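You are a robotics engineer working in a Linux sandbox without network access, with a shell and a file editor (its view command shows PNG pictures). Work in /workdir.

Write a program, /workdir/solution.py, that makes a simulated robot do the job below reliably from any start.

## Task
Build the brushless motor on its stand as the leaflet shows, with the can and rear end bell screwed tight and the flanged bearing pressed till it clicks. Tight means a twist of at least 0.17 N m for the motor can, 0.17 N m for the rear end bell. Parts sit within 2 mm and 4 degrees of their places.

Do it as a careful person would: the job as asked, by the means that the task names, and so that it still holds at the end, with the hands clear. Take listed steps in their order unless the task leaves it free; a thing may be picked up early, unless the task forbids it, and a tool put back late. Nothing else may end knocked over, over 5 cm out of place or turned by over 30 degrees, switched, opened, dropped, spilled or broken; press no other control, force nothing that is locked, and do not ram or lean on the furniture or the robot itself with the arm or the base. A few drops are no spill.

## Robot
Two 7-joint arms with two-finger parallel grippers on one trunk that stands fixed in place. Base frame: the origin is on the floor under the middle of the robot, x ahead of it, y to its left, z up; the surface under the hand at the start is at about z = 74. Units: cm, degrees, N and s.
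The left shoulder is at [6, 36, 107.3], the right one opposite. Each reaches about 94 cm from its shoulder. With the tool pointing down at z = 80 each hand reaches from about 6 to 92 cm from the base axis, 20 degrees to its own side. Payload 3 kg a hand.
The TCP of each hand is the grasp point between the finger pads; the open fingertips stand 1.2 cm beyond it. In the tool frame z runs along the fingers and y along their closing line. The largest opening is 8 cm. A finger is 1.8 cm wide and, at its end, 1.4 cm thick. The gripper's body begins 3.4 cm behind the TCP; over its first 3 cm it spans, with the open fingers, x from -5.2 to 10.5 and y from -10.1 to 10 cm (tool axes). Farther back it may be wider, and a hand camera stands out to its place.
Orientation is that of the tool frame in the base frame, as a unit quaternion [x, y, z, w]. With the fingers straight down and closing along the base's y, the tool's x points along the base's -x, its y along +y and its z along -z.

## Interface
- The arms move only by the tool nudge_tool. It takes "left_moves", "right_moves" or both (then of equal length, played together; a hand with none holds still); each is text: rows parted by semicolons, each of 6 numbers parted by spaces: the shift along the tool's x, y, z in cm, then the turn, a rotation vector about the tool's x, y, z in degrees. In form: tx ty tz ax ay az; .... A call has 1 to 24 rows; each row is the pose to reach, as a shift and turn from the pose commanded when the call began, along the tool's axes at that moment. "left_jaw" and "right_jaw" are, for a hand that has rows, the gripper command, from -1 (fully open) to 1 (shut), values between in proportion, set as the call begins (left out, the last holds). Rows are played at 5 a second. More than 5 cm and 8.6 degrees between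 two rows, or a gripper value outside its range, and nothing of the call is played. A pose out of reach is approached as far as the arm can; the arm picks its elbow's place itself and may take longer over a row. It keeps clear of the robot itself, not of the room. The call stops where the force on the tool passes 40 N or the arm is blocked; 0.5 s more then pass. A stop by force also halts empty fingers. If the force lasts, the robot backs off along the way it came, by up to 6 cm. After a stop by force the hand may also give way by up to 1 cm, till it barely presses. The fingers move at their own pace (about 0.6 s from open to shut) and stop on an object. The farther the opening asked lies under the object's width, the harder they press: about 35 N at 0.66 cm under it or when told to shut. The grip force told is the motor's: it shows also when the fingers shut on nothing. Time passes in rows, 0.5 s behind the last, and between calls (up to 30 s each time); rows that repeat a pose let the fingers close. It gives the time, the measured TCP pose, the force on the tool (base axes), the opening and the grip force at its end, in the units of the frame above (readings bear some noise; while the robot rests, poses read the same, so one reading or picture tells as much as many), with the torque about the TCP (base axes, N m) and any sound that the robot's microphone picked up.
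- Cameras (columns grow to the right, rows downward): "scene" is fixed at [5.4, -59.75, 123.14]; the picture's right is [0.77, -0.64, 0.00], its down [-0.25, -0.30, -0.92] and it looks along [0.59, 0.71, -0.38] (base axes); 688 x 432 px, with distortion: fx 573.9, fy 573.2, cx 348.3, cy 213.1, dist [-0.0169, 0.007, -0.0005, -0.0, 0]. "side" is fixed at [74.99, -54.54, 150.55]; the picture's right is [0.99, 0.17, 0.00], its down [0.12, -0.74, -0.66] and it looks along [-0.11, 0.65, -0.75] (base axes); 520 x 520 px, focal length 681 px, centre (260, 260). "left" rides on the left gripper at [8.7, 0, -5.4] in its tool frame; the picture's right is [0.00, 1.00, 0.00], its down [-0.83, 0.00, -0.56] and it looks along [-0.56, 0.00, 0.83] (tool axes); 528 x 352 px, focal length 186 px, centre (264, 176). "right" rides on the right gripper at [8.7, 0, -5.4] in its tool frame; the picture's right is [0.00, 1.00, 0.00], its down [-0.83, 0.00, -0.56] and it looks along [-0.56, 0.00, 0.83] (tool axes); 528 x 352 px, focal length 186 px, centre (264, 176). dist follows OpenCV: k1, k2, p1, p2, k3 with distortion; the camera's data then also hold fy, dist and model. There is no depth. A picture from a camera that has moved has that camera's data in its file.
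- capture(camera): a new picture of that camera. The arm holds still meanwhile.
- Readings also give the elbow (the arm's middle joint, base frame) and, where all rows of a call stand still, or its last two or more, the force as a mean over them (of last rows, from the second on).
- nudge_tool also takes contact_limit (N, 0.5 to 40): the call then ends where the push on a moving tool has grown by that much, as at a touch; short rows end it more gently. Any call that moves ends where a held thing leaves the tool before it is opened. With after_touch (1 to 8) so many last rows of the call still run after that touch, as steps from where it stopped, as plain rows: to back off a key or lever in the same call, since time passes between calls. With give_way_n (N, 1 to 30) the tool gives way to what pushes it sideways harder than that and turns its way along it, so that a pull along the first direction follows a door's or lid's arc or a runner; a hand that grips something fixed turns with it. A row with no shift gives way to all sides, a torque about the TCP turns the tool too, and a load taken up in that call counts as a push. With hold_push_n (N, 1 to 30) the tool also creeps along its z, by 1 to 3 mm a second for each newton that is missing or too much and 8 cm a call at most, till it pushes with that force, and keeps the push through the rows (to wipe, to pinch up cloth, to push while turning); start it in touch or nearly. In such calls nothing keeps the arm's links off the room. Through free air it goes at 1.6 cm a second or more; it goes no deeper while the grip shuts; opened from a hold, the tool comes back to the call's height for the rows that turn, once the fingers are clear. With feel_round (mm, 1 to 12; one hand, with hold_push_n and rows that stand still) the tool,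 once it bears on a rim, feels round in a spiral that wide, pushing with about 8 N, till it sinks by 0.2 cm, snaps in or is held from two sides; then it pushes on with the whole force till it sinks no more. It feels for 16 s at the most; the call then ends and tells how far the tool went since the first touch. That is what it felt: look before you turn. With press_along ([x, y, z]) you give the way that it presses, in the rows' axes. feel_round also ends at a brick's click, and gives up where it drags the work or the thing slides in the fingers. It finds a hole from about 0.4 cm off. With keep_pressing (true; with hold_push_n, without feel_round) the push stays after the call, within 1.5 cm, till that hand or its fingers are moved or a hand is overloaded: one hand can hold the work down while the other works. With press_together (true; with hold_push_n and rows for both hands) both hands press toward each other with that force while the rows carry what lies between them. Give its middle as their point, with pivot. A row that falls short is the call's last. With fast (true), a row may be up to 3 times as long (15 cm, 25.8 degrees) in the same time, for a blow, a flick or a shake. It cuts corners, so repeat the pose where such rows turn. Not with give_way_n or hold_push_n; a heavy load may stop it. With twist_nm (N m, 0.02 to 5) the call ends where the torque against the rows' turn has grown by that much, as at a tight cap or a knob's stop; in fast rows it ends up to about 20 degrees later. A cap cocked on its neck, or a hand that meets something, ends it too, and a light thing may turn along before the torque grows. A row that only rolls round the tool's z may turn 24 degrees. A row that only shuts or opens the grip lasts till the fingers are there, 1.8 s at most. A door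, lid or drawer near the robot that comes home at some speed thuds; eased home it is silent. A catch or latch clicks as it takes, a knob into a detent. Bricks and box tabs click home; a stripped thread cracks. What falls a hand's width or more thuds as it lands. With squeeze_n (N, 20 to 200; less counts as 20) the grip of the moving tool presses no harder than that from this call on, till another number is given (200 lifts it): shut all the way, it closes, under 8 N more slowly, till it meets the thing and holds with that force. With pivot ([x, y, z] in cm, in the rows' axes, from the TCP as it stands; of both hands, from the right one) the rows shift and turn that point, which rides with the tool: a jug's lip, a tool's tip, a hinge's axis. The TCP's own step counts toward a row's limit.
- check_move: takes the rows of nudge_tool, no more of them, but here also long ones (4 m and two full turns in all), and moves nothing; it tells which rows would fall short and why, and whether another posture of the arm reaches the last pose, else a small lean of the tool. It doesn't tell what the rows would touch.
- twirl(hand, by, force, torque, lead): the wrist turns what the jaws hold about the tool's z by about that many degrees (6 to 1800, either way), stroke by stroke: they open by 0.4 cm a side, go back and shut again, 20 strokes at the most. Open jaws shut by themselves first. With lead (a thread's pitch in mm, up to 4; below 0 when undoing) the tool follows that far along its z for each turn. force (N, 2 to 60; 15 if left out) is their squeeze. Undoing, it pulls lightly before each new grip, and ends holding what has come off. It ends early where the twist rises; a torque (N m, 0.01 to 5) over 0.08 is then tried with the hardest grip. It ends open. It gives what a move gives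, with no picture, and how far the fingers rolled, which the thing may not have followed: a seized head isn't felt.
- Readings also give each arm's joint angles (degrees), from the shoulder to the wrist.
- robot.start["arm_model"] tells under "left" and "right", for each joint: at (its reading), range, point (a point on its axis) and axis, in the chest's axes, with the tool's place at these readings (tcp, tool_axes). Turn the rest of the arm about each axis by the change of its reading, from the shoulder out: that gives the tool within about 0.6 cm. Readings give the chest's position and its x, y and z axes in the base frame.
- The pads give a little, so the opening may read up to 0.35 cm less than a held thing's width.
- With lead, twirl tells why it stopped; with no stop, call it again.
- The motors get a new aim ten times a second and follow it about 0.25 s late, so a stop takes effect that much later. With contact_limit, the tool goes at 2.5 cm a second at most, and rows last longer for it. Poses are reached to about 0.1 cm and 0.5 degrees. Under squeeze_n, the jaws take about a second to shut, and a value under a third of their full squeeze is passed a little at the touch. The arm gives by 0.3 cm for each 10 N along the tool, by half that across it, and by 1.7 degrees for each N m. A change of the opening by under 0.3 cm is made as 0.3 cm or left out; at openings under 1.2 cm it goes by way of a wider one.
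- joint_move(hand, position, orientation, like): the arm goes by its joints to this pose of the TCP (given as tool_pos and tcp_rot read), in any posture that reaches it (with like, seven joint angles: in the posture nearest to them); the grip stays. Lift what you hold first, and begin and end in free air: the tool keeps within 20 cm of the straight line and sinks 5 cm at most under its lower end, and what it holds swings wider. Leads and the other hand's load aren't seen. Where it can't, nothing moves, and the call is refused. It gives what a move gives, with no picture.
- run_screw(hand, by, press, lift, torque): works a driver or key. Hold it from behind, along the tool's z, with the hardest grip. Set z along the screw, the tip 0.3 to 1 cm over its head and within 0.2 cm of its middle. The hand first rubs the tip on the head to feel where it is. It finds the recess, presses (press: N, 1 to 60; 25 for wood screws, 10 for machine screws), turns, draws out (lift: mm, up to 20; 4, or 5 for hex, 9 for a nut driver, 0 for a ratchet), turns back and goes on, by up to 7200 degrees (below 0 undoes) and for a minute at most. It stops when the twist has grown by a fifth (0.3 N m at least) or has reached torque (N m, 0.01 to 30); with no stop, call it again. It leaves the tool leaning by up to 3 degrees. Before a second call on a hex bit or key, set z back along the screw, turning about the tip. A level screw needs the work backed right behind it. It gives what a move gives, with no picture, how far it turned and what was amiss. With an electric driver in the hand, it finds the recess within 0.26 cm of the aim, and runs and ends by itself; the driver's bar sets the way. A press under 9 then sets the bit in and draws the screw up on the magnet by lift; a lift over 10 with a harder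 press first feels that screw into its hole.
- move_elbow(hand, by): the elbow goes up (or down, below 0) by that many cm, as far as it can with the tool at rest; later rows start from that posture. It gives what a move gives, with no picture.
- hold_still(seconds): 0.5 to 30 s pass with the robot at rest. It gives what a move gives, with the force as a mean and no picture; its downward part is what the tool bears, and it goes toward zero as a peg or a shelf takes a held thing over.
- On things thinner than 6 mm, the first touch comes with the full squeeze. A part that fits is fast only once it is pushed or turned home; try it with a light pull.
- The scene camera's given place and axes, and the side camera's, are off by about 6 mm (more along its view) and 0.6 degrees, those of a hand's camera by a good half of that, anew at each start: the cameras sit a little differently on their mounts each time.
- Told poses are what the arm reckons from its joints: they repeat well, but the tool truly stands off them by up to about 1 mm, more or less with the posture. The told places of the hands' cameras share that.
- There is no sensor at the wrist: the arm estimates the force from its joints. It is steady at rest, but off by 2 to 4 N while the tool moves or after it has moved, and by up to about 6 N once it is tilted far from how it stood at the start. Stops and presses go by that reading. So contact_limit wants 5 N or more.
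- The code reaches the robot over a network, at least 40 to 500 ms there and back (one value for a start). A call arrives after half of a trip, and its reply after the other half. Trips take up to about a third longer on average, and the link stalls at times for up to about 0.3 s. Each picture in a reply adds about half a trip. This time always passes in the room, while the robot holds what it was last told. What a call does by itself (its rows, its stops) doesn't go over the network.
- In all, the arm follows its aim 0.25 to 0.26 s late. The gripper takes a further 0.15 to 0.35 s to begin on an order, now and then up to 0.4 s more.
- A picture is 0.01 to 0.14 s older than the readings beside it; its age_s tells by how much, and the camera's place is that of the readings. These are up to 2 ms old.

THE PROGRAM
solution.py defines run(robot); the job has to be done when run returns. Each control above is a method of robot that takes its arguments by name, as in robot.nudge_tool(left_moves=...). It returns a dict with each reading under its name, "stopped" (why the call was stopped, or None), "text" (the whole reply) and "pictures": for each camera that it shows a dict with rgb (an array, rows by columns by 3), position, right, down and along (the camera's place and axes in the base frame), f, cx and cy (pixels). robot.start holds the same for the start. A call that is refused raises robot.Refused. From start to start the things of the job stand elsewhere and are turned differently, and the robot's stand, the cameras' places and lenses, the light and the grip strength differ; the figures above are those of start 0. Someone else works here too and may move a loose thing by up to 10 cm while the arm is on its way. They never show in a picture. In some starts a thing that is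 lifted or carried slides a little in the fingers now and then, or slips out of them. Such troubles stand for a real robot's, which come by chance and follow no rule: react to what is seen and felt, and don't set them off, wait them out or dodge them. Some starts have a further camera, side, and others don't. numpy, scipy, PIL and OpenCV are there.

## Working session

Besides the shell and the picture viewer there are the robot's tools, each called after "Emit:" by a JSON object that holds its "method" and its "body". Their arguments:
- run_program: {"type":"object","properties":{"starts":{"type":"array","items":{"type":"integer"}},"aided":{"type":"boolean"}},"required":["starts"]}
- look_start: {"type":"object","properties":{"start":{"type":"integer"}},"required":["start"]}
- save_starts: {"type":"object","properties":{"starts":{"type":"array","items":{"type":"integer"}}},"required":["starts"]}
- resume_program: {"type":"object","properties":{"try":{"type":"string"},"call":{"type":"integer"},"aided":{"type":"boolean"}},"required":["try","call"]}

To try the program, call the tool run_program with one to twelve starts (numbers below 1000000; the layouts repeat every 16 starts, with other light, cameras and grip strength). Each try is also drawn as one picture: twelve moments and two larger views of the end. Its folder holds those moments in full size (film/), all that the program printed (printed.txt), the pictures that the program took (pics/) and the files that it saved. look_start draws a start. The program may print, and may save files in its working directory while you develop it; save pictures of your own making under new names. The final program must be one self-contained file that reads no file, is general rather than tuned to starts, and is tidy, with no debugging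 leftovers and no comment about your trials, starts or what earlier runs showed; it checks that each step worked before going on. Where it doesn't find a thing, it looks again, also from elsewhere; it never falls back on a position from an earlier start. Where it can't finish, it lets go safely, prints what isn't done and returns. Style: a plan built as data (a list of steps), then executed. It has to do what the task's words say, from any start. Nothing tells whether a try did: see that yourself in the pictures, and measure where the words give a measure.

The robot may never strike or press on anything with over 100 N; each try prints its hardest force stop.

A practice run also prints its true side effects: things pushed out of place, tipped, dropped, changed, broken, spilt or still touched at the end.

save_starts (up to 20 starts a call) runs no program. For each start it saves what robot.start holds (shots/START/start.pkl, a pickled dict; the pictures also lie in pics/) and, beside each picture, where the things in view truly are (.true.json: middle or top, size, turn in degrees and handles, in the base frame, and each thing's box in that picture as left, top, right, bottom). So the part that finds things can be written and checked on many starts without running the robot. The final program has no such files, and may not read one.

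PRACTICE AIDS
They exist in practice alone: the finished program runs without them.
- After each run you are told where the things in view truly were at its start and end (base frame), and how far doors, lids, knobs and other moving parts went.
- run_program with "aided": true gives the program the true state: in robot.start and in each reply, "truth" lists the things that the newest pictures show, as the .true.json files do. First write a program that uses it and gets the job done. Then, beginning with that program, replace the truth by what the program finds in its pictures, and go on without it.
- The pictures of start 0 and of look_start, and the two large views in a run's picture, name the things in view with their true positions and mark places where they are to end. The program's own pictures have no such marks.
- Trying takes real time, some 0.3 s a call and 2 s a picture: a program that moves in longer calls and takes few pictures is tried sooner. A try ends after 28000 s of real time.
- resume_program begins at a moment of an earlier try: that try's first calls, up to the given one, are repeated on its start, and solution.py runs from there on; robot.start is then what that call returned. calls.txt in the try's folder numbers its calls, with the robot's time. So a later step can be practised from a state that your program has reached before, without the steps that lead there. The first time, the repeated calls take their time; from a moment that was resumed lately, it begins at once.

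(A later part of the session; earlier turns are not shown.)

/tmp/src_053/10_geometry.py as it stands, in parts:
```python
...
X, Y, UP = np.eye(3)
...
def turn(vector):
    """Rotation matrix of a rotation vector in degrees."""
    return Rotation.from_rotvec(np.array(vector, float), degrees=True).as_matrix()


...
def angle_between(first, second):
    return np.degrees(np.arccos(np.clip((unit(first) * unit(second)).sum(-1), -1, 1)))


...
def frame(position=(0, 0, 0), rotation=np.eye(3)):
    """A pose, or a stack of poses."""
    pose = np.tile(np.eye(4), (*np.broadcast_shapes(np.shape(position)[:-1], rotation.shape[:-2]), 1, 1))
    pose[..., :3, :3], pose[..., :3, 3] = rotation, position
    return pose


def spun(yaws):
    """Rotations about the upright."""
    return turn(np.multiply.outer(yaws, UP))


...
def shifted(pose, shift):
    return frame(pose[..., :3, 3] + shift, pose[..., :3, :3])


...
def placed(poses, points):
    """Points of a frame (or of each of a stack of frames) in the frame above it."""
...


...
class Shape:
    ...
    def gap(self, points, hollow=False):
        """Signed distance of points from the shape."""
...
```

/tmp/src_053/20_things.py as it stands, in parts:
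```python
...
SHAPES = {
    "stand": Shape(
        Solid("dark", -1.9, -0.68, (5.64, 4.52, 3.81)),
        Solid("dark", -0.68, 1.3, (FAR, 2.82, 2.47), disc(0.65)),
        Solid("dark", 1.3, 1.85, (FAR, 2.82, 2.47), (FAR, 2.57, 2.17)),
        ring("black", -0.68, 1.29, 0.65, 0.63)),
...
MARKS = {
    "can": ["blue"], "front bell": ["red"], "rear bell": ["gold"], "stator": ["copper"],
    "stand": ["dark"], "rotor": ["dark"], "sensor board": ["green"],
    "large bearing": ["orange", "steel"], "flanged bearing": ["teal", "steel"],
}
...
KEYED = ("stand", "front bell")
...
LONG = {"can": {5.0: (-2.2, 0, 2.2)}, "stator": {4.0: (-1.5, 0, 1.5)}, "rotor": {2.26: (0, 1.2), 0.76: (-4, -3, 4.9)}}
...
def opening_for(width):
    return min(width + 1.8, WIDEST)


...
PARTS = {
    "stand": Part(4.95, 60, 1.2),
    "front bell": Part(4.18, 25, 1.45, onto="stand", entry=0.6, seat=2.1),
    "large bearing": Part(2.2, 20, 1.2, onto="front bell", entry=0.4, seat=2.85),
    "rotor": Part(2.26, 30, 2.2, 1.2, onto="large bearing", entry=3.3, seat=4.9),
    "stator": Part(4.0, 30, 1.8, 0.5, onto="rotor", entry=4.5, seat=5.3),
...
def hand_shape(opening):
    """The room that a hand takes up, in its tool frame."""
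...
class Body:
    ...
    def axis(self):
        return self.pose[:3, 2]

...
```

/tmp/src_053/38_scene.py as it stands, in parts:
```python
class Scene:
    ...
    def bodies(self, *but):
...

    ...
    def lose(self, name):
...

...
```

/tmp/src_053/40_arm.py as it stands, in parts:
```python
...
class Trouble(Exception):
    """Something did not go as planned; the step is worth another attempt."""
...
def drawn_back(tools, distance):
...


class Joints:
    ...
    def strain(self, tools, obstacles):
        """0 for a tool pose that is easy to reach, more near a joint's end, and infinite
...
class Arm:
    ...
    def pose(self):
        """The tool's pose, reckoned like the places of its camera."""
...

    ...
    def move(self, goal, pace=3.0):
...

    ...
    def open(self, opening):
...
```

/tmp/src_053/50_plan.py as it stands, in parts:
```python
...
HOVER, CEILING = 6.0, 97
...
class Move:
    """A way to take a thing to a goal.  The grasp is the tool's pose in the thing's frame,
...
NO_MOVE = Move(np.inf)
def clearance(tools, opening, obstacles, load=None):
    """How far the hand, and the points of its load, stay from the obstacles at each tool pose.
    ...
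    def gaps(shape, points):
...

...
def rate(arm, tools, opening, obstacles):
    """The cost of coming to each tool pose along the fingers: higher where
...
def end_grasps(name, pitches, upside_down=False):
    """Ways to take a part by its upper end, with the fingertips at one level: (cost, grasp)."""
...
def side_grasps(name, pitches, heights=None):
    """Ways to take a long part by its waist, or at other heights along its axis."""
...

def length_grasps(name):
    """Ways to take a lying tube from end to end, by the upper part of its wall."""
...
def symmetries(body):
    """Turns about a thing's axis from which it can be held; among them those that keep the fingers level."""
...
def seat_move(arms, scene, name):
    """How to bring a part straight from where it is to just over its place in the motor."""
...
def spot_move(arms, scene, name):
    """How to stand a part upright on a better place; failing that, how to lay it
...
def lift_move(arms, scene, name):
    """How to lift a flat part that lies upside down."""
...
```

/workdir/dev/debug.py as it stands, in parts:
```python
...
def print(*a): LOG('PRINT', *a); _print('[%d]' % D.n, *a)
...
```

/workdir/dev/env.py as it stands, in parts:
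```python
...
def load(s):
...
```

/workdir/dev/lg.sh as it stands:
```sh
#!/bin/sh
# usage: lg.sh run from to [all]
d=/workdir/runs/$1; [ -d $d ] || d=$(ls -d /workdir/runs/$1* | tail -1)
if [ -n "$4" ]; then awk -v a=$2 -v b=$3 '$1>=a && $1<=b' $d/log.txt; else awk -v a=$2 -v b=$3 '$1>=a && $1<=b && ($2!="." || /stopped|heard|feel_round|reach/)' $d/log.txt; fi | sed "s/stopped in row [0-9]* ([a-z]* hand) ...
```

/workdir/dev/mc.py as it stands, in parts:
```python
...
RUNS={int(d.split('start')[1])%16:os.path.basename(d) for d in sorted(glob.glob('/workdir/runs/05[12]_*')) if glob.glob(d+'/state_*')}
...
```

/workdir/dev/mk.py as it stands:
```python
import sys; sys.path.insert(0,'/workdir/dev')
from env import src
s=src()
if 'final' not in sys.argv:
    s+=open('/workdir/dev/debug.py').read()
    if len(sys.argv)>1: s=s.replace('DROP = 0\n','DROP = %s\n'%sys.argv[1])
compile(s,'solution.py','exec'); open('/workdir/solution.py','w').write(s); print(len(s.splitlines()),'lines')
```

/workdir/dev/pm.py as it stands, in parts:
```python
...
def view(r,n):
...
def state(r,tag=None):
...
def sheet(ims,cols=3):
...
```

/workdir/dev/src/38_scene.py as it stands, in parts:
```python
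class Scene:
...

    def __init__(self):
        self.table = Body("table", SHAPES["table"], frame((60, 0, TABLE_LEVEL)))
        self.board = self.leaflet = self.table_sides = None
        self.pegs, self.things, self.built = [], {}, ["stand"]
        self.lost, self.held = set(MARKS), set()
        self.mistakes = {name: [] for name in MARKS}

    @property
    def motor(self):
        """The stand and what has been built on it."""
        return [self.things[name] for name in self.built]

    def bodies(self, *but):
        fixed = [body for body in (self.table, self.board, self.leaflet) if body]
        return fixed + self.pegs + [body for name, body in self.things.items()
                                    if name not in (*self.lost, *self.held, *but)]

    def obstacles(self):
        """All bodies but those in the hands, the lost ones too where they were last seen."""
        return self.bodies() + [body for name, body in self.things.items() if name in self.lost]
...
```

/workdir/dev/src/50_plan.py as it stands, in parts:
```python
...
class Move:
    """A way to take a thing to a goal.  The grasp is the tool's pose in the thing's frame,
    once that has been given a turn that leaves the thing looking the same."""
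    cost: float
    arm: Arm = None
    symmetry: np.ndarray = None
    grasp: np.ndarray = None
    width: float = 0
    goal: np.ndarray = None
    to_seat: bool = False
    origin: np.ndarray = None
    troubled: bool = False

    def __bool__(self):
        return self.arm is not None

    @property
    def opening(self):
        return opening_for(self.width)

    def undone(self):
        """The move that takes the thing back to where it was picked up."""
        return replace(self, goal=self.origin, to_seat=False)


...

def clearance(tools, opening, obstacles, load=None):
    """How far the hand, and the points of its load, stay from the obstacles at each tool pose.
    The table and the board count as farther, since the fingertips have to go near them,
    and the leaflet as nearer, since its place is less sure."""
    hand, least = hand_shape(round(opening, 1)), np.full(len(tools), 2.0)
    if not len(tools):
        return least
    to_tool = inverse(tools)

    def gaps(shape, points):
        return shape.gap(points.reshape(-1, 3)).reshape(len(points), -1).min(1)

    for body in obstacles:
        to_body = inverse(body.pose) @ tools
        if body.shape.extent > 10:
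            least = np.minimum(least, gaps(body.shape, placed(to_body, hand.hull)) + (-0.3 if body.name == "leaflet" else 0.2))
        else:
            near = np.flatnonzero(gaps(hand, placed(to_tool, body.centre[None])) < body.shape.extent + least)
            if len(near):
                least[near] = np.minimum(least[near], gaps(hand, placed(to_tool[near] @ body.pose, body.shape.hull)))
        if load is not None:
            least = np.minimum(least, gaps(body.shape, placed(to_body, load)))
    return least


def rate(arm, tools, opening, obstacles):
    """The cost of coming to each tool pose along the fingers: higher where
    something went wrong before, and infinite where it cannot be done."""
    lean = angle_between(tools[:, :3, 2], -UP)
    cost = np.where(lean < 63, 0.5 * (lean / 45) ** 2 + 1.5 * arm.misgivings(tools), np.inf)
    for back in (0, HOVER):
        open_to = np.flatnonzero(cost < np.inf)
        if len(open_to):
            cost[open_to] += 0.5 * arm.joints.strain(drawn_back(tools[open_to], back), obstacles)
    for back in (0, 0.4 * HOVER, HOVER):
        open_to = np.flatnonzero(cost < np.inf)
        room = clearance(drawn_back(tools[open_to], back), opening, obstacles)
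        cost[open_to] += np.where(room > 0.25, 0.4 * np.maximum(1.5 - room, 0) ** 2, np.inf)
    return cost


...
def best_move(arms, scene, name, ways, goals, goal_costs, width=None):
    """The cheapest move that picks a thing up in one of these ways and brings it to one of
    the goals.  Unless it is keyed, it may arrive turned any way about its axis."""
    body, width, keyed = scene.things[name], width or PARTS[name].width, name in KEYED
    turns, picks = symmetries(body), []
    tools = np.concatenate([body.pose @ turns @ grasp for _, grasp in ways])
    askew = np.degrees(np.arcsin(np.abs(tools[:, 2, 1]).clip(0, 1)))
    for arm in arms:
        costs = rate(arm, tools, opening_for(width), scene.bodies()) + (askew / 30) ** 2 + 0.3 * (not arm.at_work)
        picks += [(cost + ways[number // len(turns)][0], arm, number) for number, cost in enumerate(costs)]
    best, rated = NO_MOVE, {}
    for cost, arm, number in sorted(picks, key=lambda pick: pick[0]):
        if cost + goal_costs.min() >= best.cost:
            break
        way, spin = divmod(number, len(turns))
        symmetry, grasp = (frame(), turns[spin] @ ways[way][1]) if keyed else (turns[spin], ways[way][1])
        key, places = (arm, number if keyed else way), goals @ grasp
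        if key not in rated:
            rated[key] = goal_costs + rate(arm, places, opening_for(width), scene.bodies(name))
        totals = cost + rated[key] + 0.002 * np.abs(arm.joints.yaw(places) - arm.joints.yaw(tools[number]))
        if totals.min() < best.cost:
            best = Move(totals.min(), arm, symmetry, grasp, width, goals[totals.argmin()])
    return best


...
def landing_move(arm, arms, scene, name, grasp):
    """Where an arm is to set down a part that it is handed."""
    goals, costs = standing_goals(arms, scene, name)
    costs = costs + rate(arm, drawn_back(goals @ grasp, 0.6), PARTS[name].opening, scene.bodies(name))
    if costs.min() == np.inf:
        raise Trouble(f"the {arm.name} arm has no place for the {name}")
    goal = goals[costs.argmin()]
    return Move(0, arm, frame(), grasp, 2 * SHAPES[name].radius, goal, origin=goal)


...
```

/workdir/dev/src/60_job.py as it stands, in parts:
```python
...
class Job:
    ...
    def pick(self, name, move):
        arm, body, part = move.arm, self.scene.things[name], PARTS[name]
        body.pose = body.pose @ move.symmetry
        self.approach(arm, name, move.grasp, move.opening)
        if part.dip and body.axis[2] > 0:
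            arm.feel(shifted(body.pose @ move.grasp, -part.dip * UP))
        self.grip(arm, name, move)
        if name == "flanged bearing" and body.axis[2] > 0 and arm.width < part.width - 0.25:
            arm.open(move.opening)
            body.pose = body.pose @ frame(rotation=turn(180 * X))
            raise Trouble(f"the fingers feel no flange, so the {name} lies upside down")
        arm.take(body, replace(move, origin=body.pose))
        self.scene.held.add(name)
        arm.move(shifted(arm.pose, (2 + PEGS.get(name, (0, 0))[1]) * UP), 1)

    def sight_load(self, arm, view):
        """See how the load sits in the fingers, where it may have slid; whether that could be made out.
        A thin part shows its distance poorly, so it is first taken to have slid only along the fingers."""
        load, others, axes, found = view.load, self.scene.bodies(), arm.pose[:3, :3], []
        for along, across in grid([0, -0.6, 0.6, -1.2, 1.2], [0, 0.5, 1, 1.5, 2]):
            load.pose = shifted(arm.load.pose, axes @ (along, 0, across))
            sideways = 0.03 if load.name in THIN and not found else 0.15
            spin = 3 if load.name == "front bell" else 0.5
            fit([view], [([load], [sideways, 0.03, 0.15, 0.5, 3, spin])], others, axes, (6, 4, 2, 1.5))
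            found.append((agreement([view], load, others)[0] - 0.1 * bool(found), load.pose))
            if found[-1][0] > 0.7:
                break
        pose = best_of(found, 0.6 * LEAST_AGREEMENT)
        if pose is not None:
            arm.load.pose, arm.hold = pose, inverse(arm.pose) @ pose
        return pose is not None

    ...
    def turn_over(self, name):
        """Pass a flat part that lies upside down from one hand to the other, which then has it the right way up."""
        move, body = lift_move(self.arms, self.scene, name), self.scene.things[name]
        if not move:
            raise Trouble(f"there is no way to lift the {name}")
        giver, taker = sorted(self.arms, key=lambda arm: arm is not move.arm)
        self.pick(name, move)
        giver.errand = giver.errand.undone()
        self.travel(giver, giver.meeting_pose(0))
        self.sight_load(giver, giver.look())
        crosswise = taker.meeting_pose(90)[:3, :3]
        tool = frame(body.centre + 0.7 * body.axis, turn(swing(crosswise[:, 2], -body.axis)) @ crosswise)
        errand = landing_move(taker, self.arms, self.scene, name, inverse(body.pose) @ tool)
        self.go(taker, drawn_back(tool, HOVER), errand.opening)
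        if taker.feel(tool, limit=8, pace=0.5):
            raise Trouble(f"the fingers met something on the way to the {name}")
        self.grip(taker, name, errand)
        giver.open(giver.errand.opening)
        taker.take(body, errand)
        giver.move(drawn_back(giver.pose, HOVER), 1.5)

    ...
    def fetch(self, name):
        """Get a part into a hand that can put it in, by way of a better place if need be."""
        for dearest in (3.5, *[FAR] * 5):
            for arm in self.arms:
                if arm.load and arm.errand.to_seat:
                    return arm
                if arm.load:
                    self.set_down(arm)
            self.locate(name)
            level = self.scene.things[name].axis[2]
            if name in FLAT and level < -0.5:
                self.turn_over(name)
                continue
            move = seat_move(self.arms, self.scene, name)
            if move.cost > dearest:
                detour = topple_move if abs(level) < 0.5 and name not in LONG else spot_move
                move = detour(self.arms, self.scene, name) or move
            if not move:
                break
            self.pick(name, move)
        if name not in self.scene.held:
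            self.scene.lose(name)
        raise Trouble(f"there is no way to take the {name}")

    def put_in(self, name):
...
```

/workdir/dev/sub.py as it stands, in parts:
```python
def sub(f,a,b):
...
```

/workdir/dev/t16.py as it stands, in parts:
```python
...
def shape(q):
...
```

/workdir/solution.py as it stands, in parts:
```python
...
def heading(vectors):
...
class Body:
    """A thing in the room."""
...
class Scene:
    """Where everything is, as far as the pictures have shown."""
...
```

```bash
cat /tmp/mc0.txt /tmp/mc1.txt
```

```text
2 can lie [88.16 -2.19 76.48] 44 [(0.1, 'leaflet'), (3.6, 'board')]
5 rotor lie [73.04 15.05 75.93] 174 [(0.1, 'peg'), (2.0, 'stand')]
5 can lie [90.06 14.7  76.48] -81 [(0.2, 'leaflet'), (3.0, 'board')]
7 sensor board up [ 82.64 -12.06  75.06] 0 [(0.3, 'stand'), (3.7, 'front bell')]
11 rotor lie [78.78  5.32 75.93] 88 [(2.2, 'leaflet'), (6.0, 'peg')]
11 rotor lie [66.95  3.47 75.93] -30 [(0.0, 'peg'), (0.2, 'stand')]
13 large bearing up [64.52 28.88 75.16] 0 [(1.1, 'stand'), (3.9, 'peg')]
13 stator lie [62.99 27.22 76.79] 64 [(-0.0, 'stand'), (0.5, 'peg')]
15 large bearing up [64.6   4.3  75.16] 0 [(2.3, 'stand'), (3.2, 'peg')]
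15 rotor lie [63.42  3.96 75.93] -64 [(0.0, 'stand'), (0.4, 'peg')]
front bell 0 of 40
large bearing 2 of 40
rotor 4 of 96
stator 1 of 96
can 2 of 96
sensor board 1 of 40
rear bell 0 of 40
flanged bearing 0 of 40
3 rear bell down [87.06 -5.75 74.88] -146 [(0.1, 'board'), (3.4, 'leaflet')]
6 rotor lie [61.82  3.08 75.93] -146 [(0.1, 'stand'), (0.2, 'can')]
6 rotor lie [65.43  5.07 75.93] -21 [(0.0, 'stand'), (0.2, 'peg')]
6 stator lie [84.1  -0.88 75.99] 111 [(0.2, 'leaflet'), (1.4, 'board')]
8 front bell down [86.09  7.46 74.81] 42 [(0.3, 'leaflet'), (4.1, 'board')]
8 large bearing up [69.02  8.74 75.16] 0 [(0.8, 'can'), (4.1, 'peg')]
8 large bearing up [65.34  7.34 75.16] 0 [(0.3, 'peg'), (0.6, 'rotor')]
8 sensor board down [58.29 -9.66 75.06] -10 [(0.2, 'stand'), (1.2, 'rear bell')]
10 flanged bearing up [68.72  2.23 75.16] 0 [(0.0, 'stand'), (3.1, 'front bell')]
12 large bearing up [83.43 17.96 74.36] 0 [(1.2, 'leaflet'), (1.3, 'board')]
14 rotor lie [54.58 11.   75.93] 8 [(0.2, 'stand'), (2.5, 'peg')]
14 rotor lie [56.12  9.74 75.93] -141 [(0.0, 'can'), (1.1, 'stand')]
front bell 1 of 35
large bearing 3 of 35
rotor 4 of 84
stator 1 of 84
can 0 of 84
sensor board 1 of 35
rear bell 1 of 35
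flanged bearing 1 of 35
```

```bash
cd /workdir/dev; cat > mc3.py <<'E'
from mc import *
cases=[o for k in (0,1) for o in pickle.load(open('/tmp/mcr%d.pkl'%k,'rb')) if not o[3]]
j=state('051_start70'); th={n:b.pose for n,b in j.scene.things.items()}; th['stator']=frame((83.1,-13.9,76.0), spun(39)@turn(90*Y))
cases.append((6,'stator','lie',False,th))
def room_of(j,name,ways,opening,skew=0):
    b=j.scene.things[name]; pose=frame(b.centre,spun(skew)@b.pose[:3,:3])
    tools=np.concatenate([pose@symmetries(b)@g for _,g in ways]); tools=tools[angle_between(tools[:,:3,2],-UP)<63]
    obs=j.scene.bodies(); room=clearance(tools,opening,obs); tools,room=tools[room>-0.3],room[room>-0.3]
    if not len(tools): return -1
    for back in (2.4,6): room=np.minimum(room,clearance(drawn_back(tools,back),opening,obs))
    ok=np.any([np.isfinite(a.joints.strain(tools,obs)+a.joints.strain(drawn_back(tools,6),obs)) for a in j.arms],0)
    return room[ok].max() if ok.any() else -1
def sets(name,kind):
    if kind=='down': return [(end_grasps(name,(0,15,30,45),True),2*SHAPES[name].radius)]
    if name not in LONG: return [(end_grasps(name,(0,15,30,45)),PARTS[name].width)]
    return [(side_grasps(name,range(45,136,15),h),w) for w,h in LONG[name].items()]+([(length_grasps(name),2*SHAPES[name].top)] if 2*SHAPES[name].top<8 else [])
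if __name__=='__main__':
  for L,name,kind,_,th in cases[int(sys.argv[1])::2]:
    j=state(RUNS[L])
    for n,p in th.items(): j.scene.things[n].pose=p
    f=lambda extra,skews:max(room_of(j,name,w,min(wd+extra,8),s) for w,wd in sets(name,kind) for s in skews)
    print(L,name,kind,j.scene.things[name].centre,'now %.2f narrow %.2f'%(f(1.8,[0]),f(0.8,[0])), 'skew %.2f'%f(1.8,[-20,20]) if name in LONG else '',flush=True)
E
export OMP_NUM_THREADS=1 OPENBLAS_NUM_THREADS=1; (python mc3.py 0 > /tmp/mc0.txt 2>&1 & sleep 3; python mc3.py 1 > /tmp/mc1.txt 2>&1; wait); cat /tmp/mc0.txt /tmp/mc1.txt
```

```text
2 can lie [88.16 -2.19 76.48] now -1.00 narrow -1.00 skew 0.02
5 can lie [90.06 14.7  76.48] now -0.14 narrow 0.14 skew 0.53
11 rotor lie [78.78  5.32 75.93] now -0.17 narrow 0.03 skew -0.14
13 large bearing up [64.52 28.88 75.16] now 0.22 narrow 0.22 
15 large bearing up [64.6   4.3  75.16] now 0.19 narrow 0.34 
3 rear bell down [87.06 -5.75 74.88] now 0.08 narrow 0.10 
6 rotor lie [65.43  5.07 75.93] now 0.07 narrow 0.07 skew 0.13
8 front bell down [86.09  7.46 74.81] now -1.00 narrow -1.00 
8 large bearing up [65.34  7.34 75.16] now -1.00 narrow -1.00 
10 flanged bearing up [68.72  2.23 75.16] now 0.01 narrow 0.09 
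14 rotor lie [54.58 11.   75.93] now 0.16 narrow 0.19 skew -0.12
6 stator lie [ 83.1 -13.9  76. ] now 0.05 narrow 0.35 skew 0.54
5 rotor lie [73.04 15.05 75.93] now 0.16 narrow 0.50 skew 0.18
7 sensor board up [ 82.64 -12.06  75.06] now -0.08 narrow -0.08 
11 rotor lie [66.95  3.47 75.93] now 0.02 narrow 0.10 skew 0.16bash: 13242 Killed                     python mc3.py 1 > /tmp/mc1.txt 2>&1
```

```bash
cd /workdir/dev; cat sub.py; python - <<'E'
from sub import sub
sub('38','''        self.mistakes = {name: [] for name in MARKS}
''','''        self.mistakes = {name: [] for name in MARKS}
        self.balks = dict.fromkeys(MARKS, 0)
''')
sub('50','''    width: float = 0
    goal: np.ndarray = None
''','''    width: float = 0
    opening: float = 0
    goal: np.ndarray = None
''')
sub('50','''    @property
    def opening(self):
        return opening_for(self.width)

    def undone(self):''','''    def undone(self):''')
sub('50','''def clearance(tools, opening, obstacles, load=None):
    """How far the hand, and the points of its load, stay from the obstacles at each tool pose.
    The table and the board count as farther, since the fingertips have to go near them,
    and the leaflet as nearer, since its place is less sure."""
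''','''def clearance(tools, opening, obstacles, load=None, daring=0):
    """How far the hand, and the points of its load, stay from the obstacles at each tool pose.
    The table and the board count as farther, since the fingertips have to go near them, and the
    leaflet as nearer, since its place is less sure.  Daring lets the hand nearer to what stands on them."""
''')
sub('50','''            least = np.minimum(least, gaps(body.shape, placed(to_body, hand.hull)) + (-0.3 if body.name == "leaflet" else 0.2))
''','''            allowance = daring - 0.3 if body.name == "leaflet" else 0.2
            least = np.minimum(least, gaps(body.shape, placed(to_body, hand.hull)) + allowance)
''')
sub('50','''gaps(hand, placed(to_tool[near] @ body.pose, body.shape.hull)))
''','''gaps(hand, placed(to_tool[near] @ body.pose, body.shape.hull)) + daring)
''')
sub('50','def rate(arm, tools, opening, obstacles):','def rate(arm, tools, opening, obstacles, daring=0):')
sub('50','room = clearance(drawn_back(tools[open_to], back), opening, obstacles)','room = clearance(drawn_back(tools[open_to], back), opening, obstacles, daring=daring)')
sub('50','''    the goals.  Unless it is keyed, it may arrive turned any way about its axis."""
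    body, width, keyed = scene.things[name], width or PARTS[name].width, name in KEYED
''','''    the goals.  Unless it is keyed, it may arrive turned any way about its axis.  For a thing
    that was too hemmed in to be taken, the fingers open less and keep less distance."""
    body, width, keyed = scene.things[name], width or PARTS[name].width, name in KEYED
    daring = min(0.15 * scene.balks[name], 0.45)
    opening = width + 0.8 if daring else opening_for(width)
''')
sub('50','costs = rate(arm, tools, opening_for(width), scene.bodies()) +','costs = rate(arm, tools, opening, scene.bodies(), daring) +')
sub('50','best = Move(totals.min(), arm, symmetry, grasp, width, goals[totals.argmin()])','best = Move(totals.min(), arm, symmetry, grasp, width, opening, goals[totals.argmin()])')
sub('50','''    goal = goals[costs.argmin()]
    return Move(0, arm, frame(), grasp, 2 * SHAPES[name].radius, goal, origin=goal)
''','''    goal, width = goals[costs.argmin()], 2 * SHAPES[name].radius
    return Move(0, arm, frame(), grasp, width, opening_for(width), goal, origin=goal)
''')
sub('60','''        self.scene.held.add(name)
        arm.move(shifted(arm.pose, (2''','''        self.scene.held.add(name)
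        self.scene.balks[name] = 0
        arm.move(shifted(arm.pose, (2''')
sub('60','''        if not move:
            raise Trouble(f"there is no way to lift the {name}")
''','''        if not move:
            self.balk(name)
''')
sub('60','''        if name not in self.scene.held:
            self.scene.lose(name)
        raise Trouble(f"there is no way to take the {name}")
''','''        self.balk(name)
''')
sub('60','''    def sight_load(self, arm, view):''','''    def balk(self, name):
        """Give up on a part for now; it is looked at afresh, and reached for more narrowly."""
        if name not in self.scene.held:
            self.scene.lose(name)
            self.scene.balks[name] += 1
        raise Trouble(f"there is no way to take the {name}")

    def sight_load(self, arm, view):''')
E
diff -r /tmp/src_053 src | grep -c '^[<>]'; grep -n "Move(" src/*.py
cat > mc4.py <<'E'
from mc3 import *
for L,name,kind,_,th in cases[int(sys.argv[1])::2]:
    j=state(RUNS[L]); sc=j.scene
    for n,p in th.items(): sc.things[n].pose=p
    for b in (1,2,3):
        sc.balks[name]=b; t=time.time()
        try: m=lift_move(j.arms,sc,name) if kind=='down' else (seat_move(j.arms,sc,name) or spot_move(j.arms,sc,name))
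        except Trouble as e: m=NO_MOVE; print('  ',e)
        if m: break
    s=''
    if m:
        tool=sc.things[name].pose@m.symmetry@m.grasp
        s='open %.1f lean %.0f '%(m.opening,angle_between(tool[:3,2],-UP))+str(sorted((round(float(clearance(tool[None],m.opening,[o])[0]),2),o.name) for o in sc.bodies())[:3])
    print(L,name,kind,sc.things[name].centre,'balks',b,'cost %.1f'%m.cost,s,flush=True)
E
export OMP_NUM_THREADS=1 OPENBLAS_NUM_THREADS=1; timeout 280 python mc4.py 0;  timeout 280 python mc4.py 1
```

```text
def sub(f,a,b):
    import glob
    p=glob.glob('/workdir/dev/src/%s*'%f)[0]; s=open(p).read(); assert s.count(a)==1,(f,a,s.count(a)); open(p,'w').write(s.replace(a,b))
48
src/50_plan.py:31:NO_MOVE = Move(np.inf)
src/50_plan.py:176:            best = Move(totals.min(), arm, symmetry, grasp, width, opening, goals[totals.argmin()])
src/50_plan.py:287:    return Move(0, arm, frame(), grasp, width, opening_for(width), goal, origin=goal)
2 can lie [88.16 -2.19 76.48] balks 3 cost inf 
5 can lie [90.06 14.7  76.48] balks 1 cost 4.1 open 5.8 lean 28 [(0.14, 'leaflet'), (0.32, 'table'), (0.43, 'can')]
11 rotor lie [78.78  5.32 75.93] balks 3 cost inf 
13 large bearing up [64.52 28.88 75.16] balks 1 cost 1.8 open 3.0 lean 0 [(0.15, 'rotor'), (0.2, 'front bell'), (0.28, 'stand')]
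15 large bearing up [64.6   4.3  75.16] balks 1 cost 1.5 open 3.0 lean 0 [(0.22, 'rotor'), (0.23, 'front bell'), (0.41, 'large bearing')]
3 rear bell down [87.06 -5.75 74.88] balks 3 cost inf 
6 rotor lie [65.43  5.07 75.93] balks 2 cost 3.2 open 3.1 lean 12 [(-0.0, 'stand'), (0.16, 'peg'), (0.29, 'board')]
8 front bell down [86.09  7.46 74.81] balks 3 cost inf 
8 large bearing up [65.34  7.34 75.16] balks 3 cost inf 
10 flanged bearing up [68.72  2.23 75.16] balks 2 cost 3.6 open 2.7 lean 45 [(0.01, 'rear bell'), (0.02, 'stand'), (0.09, 'peg')]
14 rotor lie [54.58 11.   75.93] balks 1 cost 3.0 open 1.6 lean 0 [(0.19, 'rotor'), (0.28, 'peg'), (0.49, 'stand')]
6 stator lie [ 83.1 -13.9  76. ] balks 1 cost 3.7 open 4.8 lean 23 [(0.35, 'board'), (0.4, 'table'), (0.43, 'stator')]
5 rotor lie [73.04 15.05 75.93] balks 1 cost 3.1 open 3.1 lean 30 [(0.33, 'stand'), (0.34, 'board'), (0.44, 'rotor')]
   there is no good place for the sensor board
   there is no good place for the sensor board
   there is no good place for the sensor board
7 sensor board up [ 82.64 -12.06  75.06] balks 3 cost inf 
11 rotor lie [66.95  3.47 75.93] balks 2 cost 2.7 open 3.1 lean 0 [(-0.0, 'stand'), (0.15, 'large bearing'), (0.24, 'front bell')]
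13 stator lie [62.99 27.22 76.79] balks 1 cost 2.3 open 4.8 lean 16 [(0.21, 'stand'), (0.43, 'stator'), (0.51, 'front bell')]
15 rotor lie [63.42  3.96 75.93] balks 3 cost 2.8 open 3.1 lean 12 [(-0.19, 'stand'), (0.13, 'front bell'), (0.29, 'board')]
6 rotor lie [61.82  3.08 75.93] balks 2 cost 3.0 open 1.6 lean 0 [(0.07, 'large bearing'), (0.08, 'peg'), (0.17, 'stand')]
6 stator lie [84.1  -0.88 75.99] balks 3 cost inf 
8 large bearing up [69.02  8.74 75.16] balks 3 cost 1.4 open 3.0 lean 0 [(-0.18, 'can'), (-0.05, 'rotor'), (0.4, 'large bearing')]
8 sensor board down [58.29 -9.66 75.06] balks 3 cost inf 
12 large bearing up [83.43 17.96 74.36] balks 2 cost 2.5 open 3.0 lean 15 [(0.0, 'stand'), (0.4, 'large bearing'), (0.56, 'front bell')]
14 rotor lie [56.12  9.74 75.93] balks 1 cost 2.4 open 3.1 lean 6 [(0.43, 'rotor'), (0.44, 'can'), (0.47, 'stand')]
```

```bash
cd /workdir/dev; python mk.py; cat >> /workdir/solution.py <<'E'

_init = Scene.__init__
def init(sc):
    _init(sc)
E
python mk.py
```

```text
2140 lines
2140 lines
```

Emit:
{"method": "run_program", "body": {"starts": [86]}}

```text
start 86: the program ran to its end; ended at 925 s after 551 calls; force stops 0; side effects: none; picture: runs/054_start86/film.png
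truly, at the start (base frame, cm): motor stand middle [66.6, -1.3, 76.7], turned 11.0 degrees; front end bell middle [57.0, -7.4, 75.6], turned -176.0 degrees; large bearing middle [74.0, 14.8, 75.7], turned -90.0 degrees; rotor middle [64.4, 7.4, 79.8], turned -90.0 degrees; stator middle [82.7, -7.8, 76.0], turned 89.0 degrees; sensor board middle [73.7, -19.2, 75.9], turned -90.0 degrees; motor can middle [56.8, 4.9, 77.3], turned -83.0 degrees; rear end bell middle [60.7, 15.7, 75.7], turned -35.0 degrees; flanged bearing middle [64.2, -19.1, 75.7], turned -90.0 degrees; blue parts board middle [66.3, -2.1, 75.6], turned -90.0 degrees; motor leaflet middle [95.5, -8.7, 87.3], turned -93.0 degrees
truly, at the end (base frame, cm): motor stand middle [66.7, -1.3, 76.7], turned 10.0 degrees; front end bell middle [66.8, -1.3, 78.8], turned -172.0 degrees; large bearing middle [66.8, -1.4, 79.5], turned -93.0 degrees; rotor middle [66.8, -1.4, 81.6], turned -92.0 degrees; stator middle [66.8, -1.4, 82.0], turned 43.0 degrees; sensor board middle [66.8, -1.3, 85.5], turned -88.0 degrees; motor can middle [66.8, -1.3, 82.1], turned -91.0 degrees; rear end bell middle [66.8, -1.3, 85.5], turned -29.0 degrees; flanged bearing middle [66.8, -1.3, 86.5], turned -90.0 degrees
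[34] Trouble: the front bell slipped out of the fingers
[551] The motor is built.
```

Emit:
{"method": "resume_program", "body": {"try": "053_start86", "call": 210}}

```text
start 86: the program ran to its end; ended at 2117 s after 518 calls; force stops 0; side effects: none; picture: runs/055_start86/film.png
truly, at the start (base frame, cm): motor stand middle [66.6, -1.3, 76.7], turned 11.0 degrees; front end bell middle [57.0, -7.4, 75.6], turned -176.0 degrees; large bearing middle [74.0, 14.8, 75.7], turned -90.0 degrees; rotor middle [64.4, 7.4, 79.8], turned -90.0 degrees; stator middle [82.7, -7.8, 76.0], turned 89.0 degrees; sensor board middle [73.7, -19.2, 75.9], turned -90.0 degrees; motor can middle [56.8, 4.9, 77.3], turned -83.0 degrees; rear end bell middle [60.7, 15.7, 75.7], turned -35.0 degrees; flanged bearing middle [64.2, -19.1, 75.7], turned -90.0 degrees; blue parts board middle [66.3, -2.1, 75.6], turned -90.0 degrees; motor leaflet middle [95.5, -8.7, 87.3], turned -93.0 degrees
truly, at the end (base frame, cm): motor stand middle [66.6, -1.3, 76.7], turned 11.0 degrees; front end bell middle [66.7, -1.3, 78.8], turned -169.0 degrees; large bearing middle [66.7, -1.3, 79.5], turned -91.0 degrees; rotor middle [66.7, -1.3, 81.6], turned -90.0 degrees; stator middle [83.1, -13.9, 76.0], turned -51.0 degrees; sensor board middle [73.7, -19.2, 75.9], turned -90.0 degrees; motor can middle [56.8, 4.6, 77.3], turned -84.0 degrees; rear end bell middle [60.7, 15.7, 75.7], turned -35.0 degrees; flanged bearing middle [64.2, -19.1, 75.7], turned -90.0 degrees
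[101] Trouble: the front bell lies otherwise than it seemed to
[124] Trouble: the fingers met something on the way to the front bell
[162] Trouble: the front bell lies otherwise than it seemed to
[214] Trouble: the large bearing is nowhere in sight
[256] Trouble: the large bearing is nowhere in sight
[297] Trouble: the large bearing is nowhere in sight
[347] Trouble: the large bearing is nowhere in sight
[386] Trouble: the large bearing is nowhere in sight
[427] Trouble: the large bearing is nowhere in sight
[467] Trouble: the large bearing is nowhere in sight
[517] Trouble: the large bearing is nowhere in sight
[518] Not done: put in the large bearing; put in the rotor; lower the stator over it; put on the motor can; screw the motor can tight; lay the sensor board on; put on the rear end bell; screw the rear end bell tight; put in the flanged bearing; press the flanged bearing till it clicks; take the hands away
```

```bash
cd /workdir/dev; python mk.py; cat >> /workdir/solution.py <<'E'

_init = Scene.__init__
def init(sc):
    _init(sc)
    st = frame((66.6, -1.3, 76.7), spun(11))
    sc.things['stand'] = Body('stand', SHAPES['stand'], st)
    for n in ('front bell', 'large bearing', 'rotor'):
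        sc.things[n] = Body(n, SHAPES[n], shifted(st, PARTS[n].seat * UP)); sc.built.append(n)
    sc.lost -= set(sc.built)
Scene.__init__ = init
PLAN = PLAN[:1] + PLAN[5:]
E
grep -n "stand est" ../runs/054_start86/log.txt | head -2; python - <<'E'
from pm import *
j=state('054_start86'); print(heading(j.scene.things['stand'].pose[:3,0]))
E
```

```text
2140 lines
22:23     stand est [66.67 -1.41 76.73] tilt 0.0
71:65 motor True stand est [66.67 -1.41 76.7 ] tilt 0.0 ['0.61/168']
11.150496361024022
```

Emit:
{"method": "resume_program", "body": {"try": "053_start86", "call": 210}}

```text
start 86: the program ran to its end; ended at 770 s after 95 calls; force stops 0; side effects: none; picture: runs/056_start86/film.png
truly, at the start (base frame, cm): motor stand middle [66.6, -1.3, 76.7], turned 11.0 degrees; front end bell middle [57.0, -7.4, 75.6], turned -176.0 degrees; large bearing middle [74.0, 14.8, 75.7], turned -90.0 degrees; rotor middle [64.4, 7.4, 79.8], turned -90.0 degrees; stator middle [82.7, -7.8, 76.0], turned 89.0 degrees; sensor board middle [73.7, -19.2, 75.9], turned -90.0 degrees; motor can middle [56.8, 4.9, 77.3], turned -83.0 degrees; rear end bell middle [60.7, 15.7, 75.7], turned -35.0 degrees; flanged bearing middle [64.2, -19.1, 75.7], turned -90.0 degrees; blue parts board middle [66.3, -2.1, 75.6], turned -90.0 degrees; motor leaflet middle [95.5, -8.7, 87.3], turned -93.0 degrees
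truly, at the end (base frame, cm): motor stand middle [66.6, -1.3, 76.7], turned 11.0 degrees; front end bell middle [66.6, -1.3, 78.8], turned -169.0 degrees; large bearing middle [66.7, -1.3, 79.5], turned -91.0 degrees; rotor middle [66.7, -1.3, 81.6], turned -89.0 degrees; stator middle [83.1, -13.9, 76.0], turned -51.0 degrees; sensor board middle [73.7, -19.2, 75.9], turned -90.0 degrees; motor can middle [56.8, 4.6, 77.3], turned -84.0 degrees; rear end bell middle [60.7, 15.7, 75.7], turned -35.0 degrees; flanged bearing middle [64.2, -19.1, 75.7], turned -90.0 degrees
[23] Trouble: there is no way to take the stator
[44] Trouble: the fingers met something on the way to the stator
[52] Trouble: the fingers met something on the way to the stator
[60] Trouble: the fingers met something on the way to the stator
[68] Trouble: the fingers met something on the way to the stator
[76] Trouble: the fingers met something on the way to the stator
[84] Trouble: the fingers met something on the way to the stator
[92] Trouble: the fingers met something on the way to the stator
[95] Not done: lower the stator over it; put on the motor can; screw the motor can tight; lay the sensor board on; put on the rear end bell; screw the rear end bell tight; put in the flanged bearing; press the flanged bearing till it clicks; take the hands away
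```

```bash
cd /workdir/dev; W=230 sh lg.sh 056 18 62 all
```

```text
19 . l rows 15 {left_jaw: -1.0} [69.37, 11.38, 92.04] f [-1.5, -2.4, -1.3] mz -0.11 w 7.96  
21 . l rows 13 {left_jaw: -1.0} [69.45, 7.22, 92.03] f [0.5, -1.1, 0.7] mz -0.04 w 7.96  
22 . l rows 12 {left_jaw: -1.0} [69.44, 4.34, 92.0] f [-0.1, -0.5, 0.3] mz -0.01 w 7.96  
23 seek: lost set()
23 can est [56.9 4.5 77.27] tilt 90.1
23 front bell est [66.68 -1.38 78.83] tilt 0.0
23 rear bell est [60.72 15.64 75.76] tilt 0.0
23 stator est [ 83.17 -14.06 76. ] tilt 89.8
23 stand est [66.67 -1.42 76.79] tilt 0.0
23 rotor est [66.78 -1.38 81.61] tilt 0.0
23 sensor board est [ 73.71 -19.3 75.97] tilt 0.0
23 large bearing est [66.7 -1.4 79.58] tilt 0.0
23 flanged bearing est [ 64.19 -19.21 75.71] tilt 0.0
23 ===== put_in stator cpu 15
23 LOST stator
23 PRINT Trouble: there is no way to take the stator
23 ===== recover cpu 20
23 ===== put_in stator cpu 20
24 . l rows 13 {left_jaw: -1.0} [62.26, 8.83, 92.05] f [0.4, -0.8, -0.7] mz 0.01 w 7.96  
26 . l rows 16 {left_jaw: -1.0} [69.31, 11.85, 91.96] f [0.8, -0.5, -0.3] mz 0.09 w 7.96  
28 . l rows 13 {left_jaw: -1.0} [69.21, 8.02, 91.97] f [0.2, -1.7, -0.5] mz -0.14 w 7.96  
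29 . l rows 12 {left_jaw: -1.0} [69.27, 4.9, 91.99] f [0.9, 0.5, -0.9] mz -0.03 w 7.96  
31 . l rows 20 {left_jaw: -1.0} [39.95, 40.01, 104.16] f [0.1, -0.2, -1.0] mz -0.05 w 7.96  
32 . joint_move [39.99, 39.95, 104.03] [-3, -35, -4, 157, -2, 59, -4] None
33 . r rows 16 {right_jaw: -1.0} [62.42, -13.22, 91.99] f [0.1, 1.5, 1.3] mz 0.03 w 8.0  
35 . r rows 16 {right_jaw: -1.0} [69.38, -16.23, 92.07] f [-0.2, 2.5, 1.9] mz 0.08 w 8.0  
37 . r rows 13 {right_jaw: -1.0} [69.31, -12.03, 92.02] f [-0.2, 2.1, 1.0] mz -0.01 w 8.0  
38 . r rows 12 {right_jaw: -1.0} [69.4, -9.22, 92.08] f [0.7, 1.2, 1.1] mz 0.0 w 8.0  
39 seek: lost set()
39 PICK stator right pitch 105 lean 23 to [ 56.23 -14.88 76.74] False
40 . r rows 24 {right_jaw: -0.2} [80.57, -13.56, 82.16] f [0.3, 1.9, 0.1] mz -0.2 w 4.75  
41 sight True stator est [ 83.12 -13.95 75.97] tilt 90.7 [0.74/213]
42 . r rows 6 {cl: 8} [81.69, -13.54, 79.51] f [0.1, 0.1, 1.6] mz -0.02 w 4.75  
43 sight True stator est [ 83.13 -13.96 75.98] tilt 91.1 [0.67/200]
44 . r rows 7 {cl: 8} [82.58, -13.76, 77.41] f [0.7, 0.7, 0.8] mz -0.03 w 4.75  TOUCH; 
44 PRINT Trouble: the fingers met something on the way to the stator
44 ===== recover cpu 29
45 . r rows 1 {right_jaw: -0.49} [82.68, -13.9, 77.59] f [2.2, -1.3, 3.0] mz 0.01 w 5.89  
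46 . r rows 5 {} [80.17, -13.19, 82.89] f [-0.1, 1.6, -0.8] mz -0.09 w 5.95  
46 ===== put_in stator cpu 29
46 PICK stator right pitch 105 lean 23 to [ 56.23 -14.88 76.74] False
47 . r rows 14 {right_jaw: -0.2} [80.46, -13.26, 82.92] f [-0.5, 2.0, -0.8] mz -0.02 w 4.75  
48 . r rows 14 {right_jaw: -0.2} [80.57, -13.46, 82.25] f [0.4, 1.0, 0.5] mz -0.11 w 4.75  
49 sight True stator est [ 83.08 -14.04 75.96] tilt 89.3 [0.65/181]
50 . r rows 7 {cl: 8} [81.67, -13.79, 79.43] f [0.7, 0.6, 1.1] mz -0.12 w 4.75  
51 sight True stator est [ 83.08 -14.04 75.95] tilt 89.5 [0.72/209]
52 . r rows 6 {cl: 8} [82.56, -13.85, 77.33] f [0.1, 2.9, 1.2] mz -0.03 w 4.75  TOUCH; 
52 PRINT Trouble: the fingers met something on the way to the stator
52 ===== recover cpu 35
53 . r rows 1 {right_jaw: -0.49} [82.64, -14.03, 77.49] f [1.1, -0.6, 2.1] mz -0.01 w 5.9  
54 . r rows 6 {} [80.2, -13.54, 82.86] f [0.0, 1.8, 0.3] mz -0.21 w 5.95  
54 ===== put_in stator cpu 35
54 PICK stator right pitch 105 lean 24 to [ 56.23 -14.88 76.74] False
55 . r rows 14 {right_jaw: -0.2} [80.34, -13.6, 82.87] f [0.5, 2.3, 0.2] mz -0.17 w 4.75  
56 . r rows 14 {right_jaw: -0.2} [80.45, -13.57, 82.12] f [0.6, 2.4, 0.5] mz -0.16 w 4.75  
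57 sight True stator est [ 83.14 -13.98 76. ] tilt 90.3 [0.71/211]
58 . r rows 6 {cl: 8} [81.73, -13.6, 79.58] f [-0.9, 1.8, 1.7] mz 0.04 w 4.75  
59 sight True stator est [ 83.14 -14. 76.01] tilt 90.4 [0.63/187]
60 . r rows 7 {cl: 8} [82.62, -13.78, 77.36] f [-0.1, 2.2, 1.2] mz -0.13 w 4.76  TOUCH; 
60 PRINT Trouble: the fingers met something on the way to the stator
60 ===== recover cpu 40
61 . r rows 1 {right_jaw: -0.49} [82.89, -14.24, 77.44] f [2.4, -3.2, 2.2] mz -0.11 w 5.88  
62 . r rows 6 {} [80.34, -13.35, 82.83] f [0.0, 0.3, -0.1] mz 0.1 w 5.95  
62 ===== put_in stator cpu 40
62 PICK stator right pitch 105 lean 23 to [ 56.23 -14.88 76.74] False
```

```bash
cd /workdir/dev; ls ../runs/056_start86 ../runs/056_start86/film | tr '\n' ' '; cat > t.py <<'E'
from pm import *
j=state('056_start86',44); sc=j.scene; a=j.arms[1]
print('leaflet',sc.leaflet.pose[:3,3],heading(sc.leaflet.pose[:3,1]))
T=a.pose; print(T)
for b in (0,-0.4,-0.8):
    t=drawn_back(T,b)[None]
    print(b,sorted((round(float(clearance(t,4.8,[o])[0]),2),o.name) for o in sc.bodies())[:4])
h=hand_shape(4.8); pts=placed(T,h.hull); g=sc.leaflet.gap(pts); i=np.argsort(g)[:5]; print(h.hull[i],g[i],pts[i])
g=sc.board.gap(pts); i=np.argsort(g)[:3]; print(h.hull[i],g[i],pts[i])
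ims=[cv2.resize(view('056_start86',n).rgb[:,:,::-1],None,fx=1.5,fy=1.5) for n in (41,43)]
sheet(ims,2)
E
python t.py
```

```text
../runs/056_start86: calls.txt film film.png log.txt pics printed.txt solution.py state_023.pkl state_044.pkl state_052.pkl state_060.pkl state_068.pkl state_076.pkl state_084.pkl state_092.pkl v004.jpg v004.pkl v007.jpg v007.pkl v009.jpg v009.pkl v011.jpg v011.pkl v014.jpg v014.pkl v018.jpg v018.pkl v020.jpg v020.pkl v023.jpg v023.pkl v025.jpg v025.pkl v027.jpg v027.pkl v030.jpg v030.pkl v034.jpg v034.pkl v036.jpg v036.pkl v039.jpg v039.pkl v041.jpg v041.pkl v043.jpg v043.pkl v049.jpg v049.pkl v051.jpg v051.pkl v057.jpg v057.pkl v059.jpg v059.pkl v065.jpg v065.pkl v067.jpg v067.pkl v073.jpg v073.pkl v075.jpg v075.pkl v081.jpg v081.pkl v083.jpg v083.pkl v089.jpg v089.pkl v091.jpg v091.pkl  ../runs/056_start86/film: 00_526s.png 01_555s.png 02_555s.png 03_598s.png 04_642s.png 05_642s.png 06_677s.png 07_677s.png 08_715s.png 09_753s.png 10_753s.png 11_770s.png leaflet [85.99 -8.08 74.  ] 86.66611762352693
[[ -0.7   -0.59   0.4   82.55]
 [ -0.67   0.73  -0.09 -13.78]
 [ -0.23  -0.33  -0.91  77.39]
 [  0.     0.     0.     1.  ]]
0 [(0.22, 'board'), (0.42, 'stator'), (0.99, 'table'), (1.13, 'leaflet')]
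-0.4 [(0.28, 'board'), (0.42, 'stator'), (0.62, 'table'), (0.81, 'leaflet')]
-0.8 [(0.26, 'table'), (0.42, 'stator'), (0.44, 'board'), (0.49, 'leaflet')]
[[-0.87 -3.78  1.25]
 [-0.69 -3.8   1.25]
 [-0.9  -3.35  1.25]
 [-0.18 -3.8   1.25]
 [-0.9  -2.87  1.25]] [1.43 1.51 1.59 1.74 1.77] [[ 85.9  -16.07  77.71]
 [ 85.78 -16.22  77.68]
 [ 85.66 -15.74  77.58]
 [ 85.43 -16.56  77.56]
 [ 85.38 -15.39  77.42]]
[[0.87 3.78 1.25]
 [0.69 3.8  1.25]
 [0.9  3.35 1.25]] [0.02 0.07 0.22] [[ 80.18 -11.72  74.79]
 [ 80.3  -11.58  74.82]
 [ 80.42 -12.05  74.92]]
```

View /workdir/v/a.png

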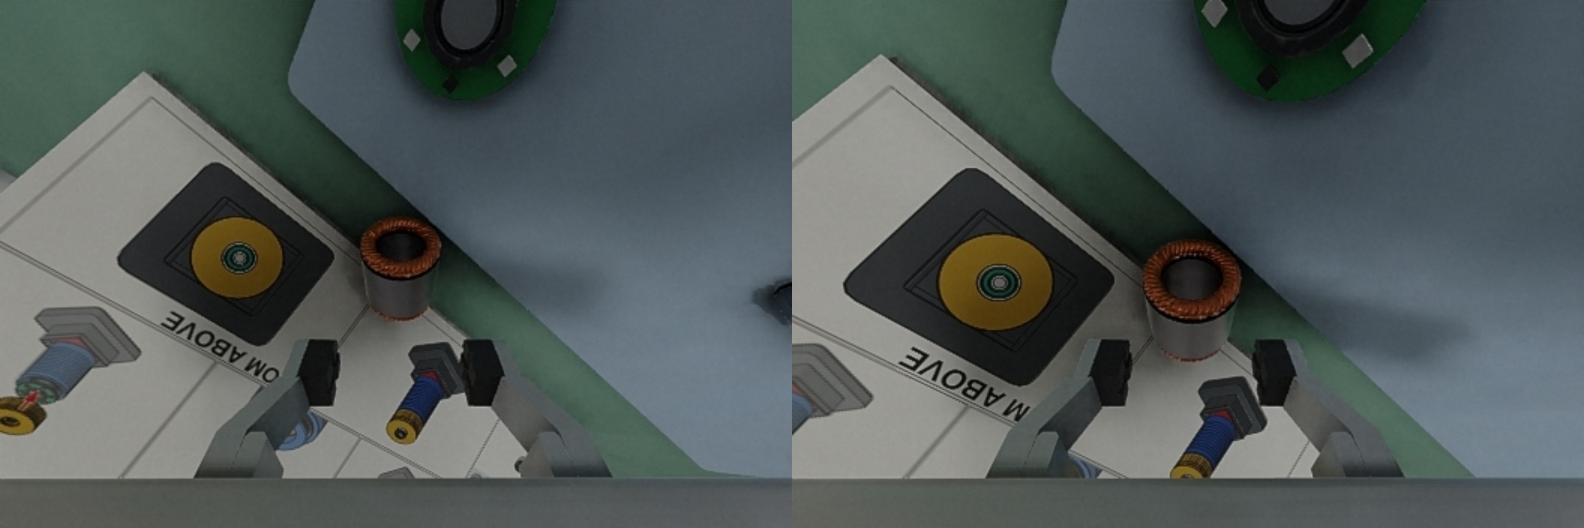

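```bash
cd /workdir/dev; python - <<'E'
from sub import sub
sub('50','''    for back in (0, 0.4 * HOVER, HOVER):
''','''    for back, weight in ((0, 0.4), (0.4, 0), (0.9, 0), (0.4 * HOVER, 0.4), (HOVER, 0.4)):
''')
sub('50','np.where(room > 0.25, 0.4 * np.maximum','np.where(room > 0.25, weight * np.maximum')
E
cat > t.py <<'E'
from pm import *
j=state('056_start86',44); sc=j.scene; name='stator'
for b in (1,2,3):
    sc.balks[name]=b; t=time.time(); m=spot_move(j.arms,sc,name)
    if not m: print(b,'none'); continue
    tool=sc.things[name].pose@m.symmetry@m.grasp; path=np.array([drawn_back(tool,x) for x in np.arange(0,4,.1)])
    print(b,'%.1f s'%(time.time()-t),'cost %.1f open %.1f lean %.0f'%(m.cost,m.opening,angle_between(tool[:3,2],-UP)),tool[:3,3],m.grasp[:3,3],sorted((round(float(clearance(path,m.opening,[o]).min()),2),o.name) for o in sc.bodies())[:4])
E
python t.py
```

```text
1 none
2 7.1 s cost 2.9 open 4.8 lean 15 [ 81.76 -14.95  76.78] [0.77 0.   1.71] [(-0.04, 'leaflet'), (0.4, 'board'), (0.42, 'stator'), (1.17, 'table')]
3 7.1 s cost 2.8 open 4.8 lean 15 [ 81.76 -14.95  76.78] [0.77 0.   1.71] [(-0.04, 'leaflet'), (0.4, 'board'), (0.42, 'stator'), (1.17, 'table')]
```

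```bash
cd /workdir/dev; cat > hook86.py <<'E'

_init = Scene.__init__
def init(sc):
    _init(sc)
    st = frame((66.6, -1.3, 76.7), spun(11))
    sc.things['stand'] = Body('stand', SHAPES['stand'], st)
    for n in ('front bell', 'large bearing', 'rotor'):
        sc.things[n] = Body(n, SHAPES[n], shifted(st, PARTS[n].seat * UP)); sc.built.append(n)
    sc.lost -= set(sc.built)
Scene.__init__ = init
PLAN = PLAN[:1] + PLAN[5:]
E
python mk.py; cat hook86.py >> ../solution.py
```

```text
2140 lines
```

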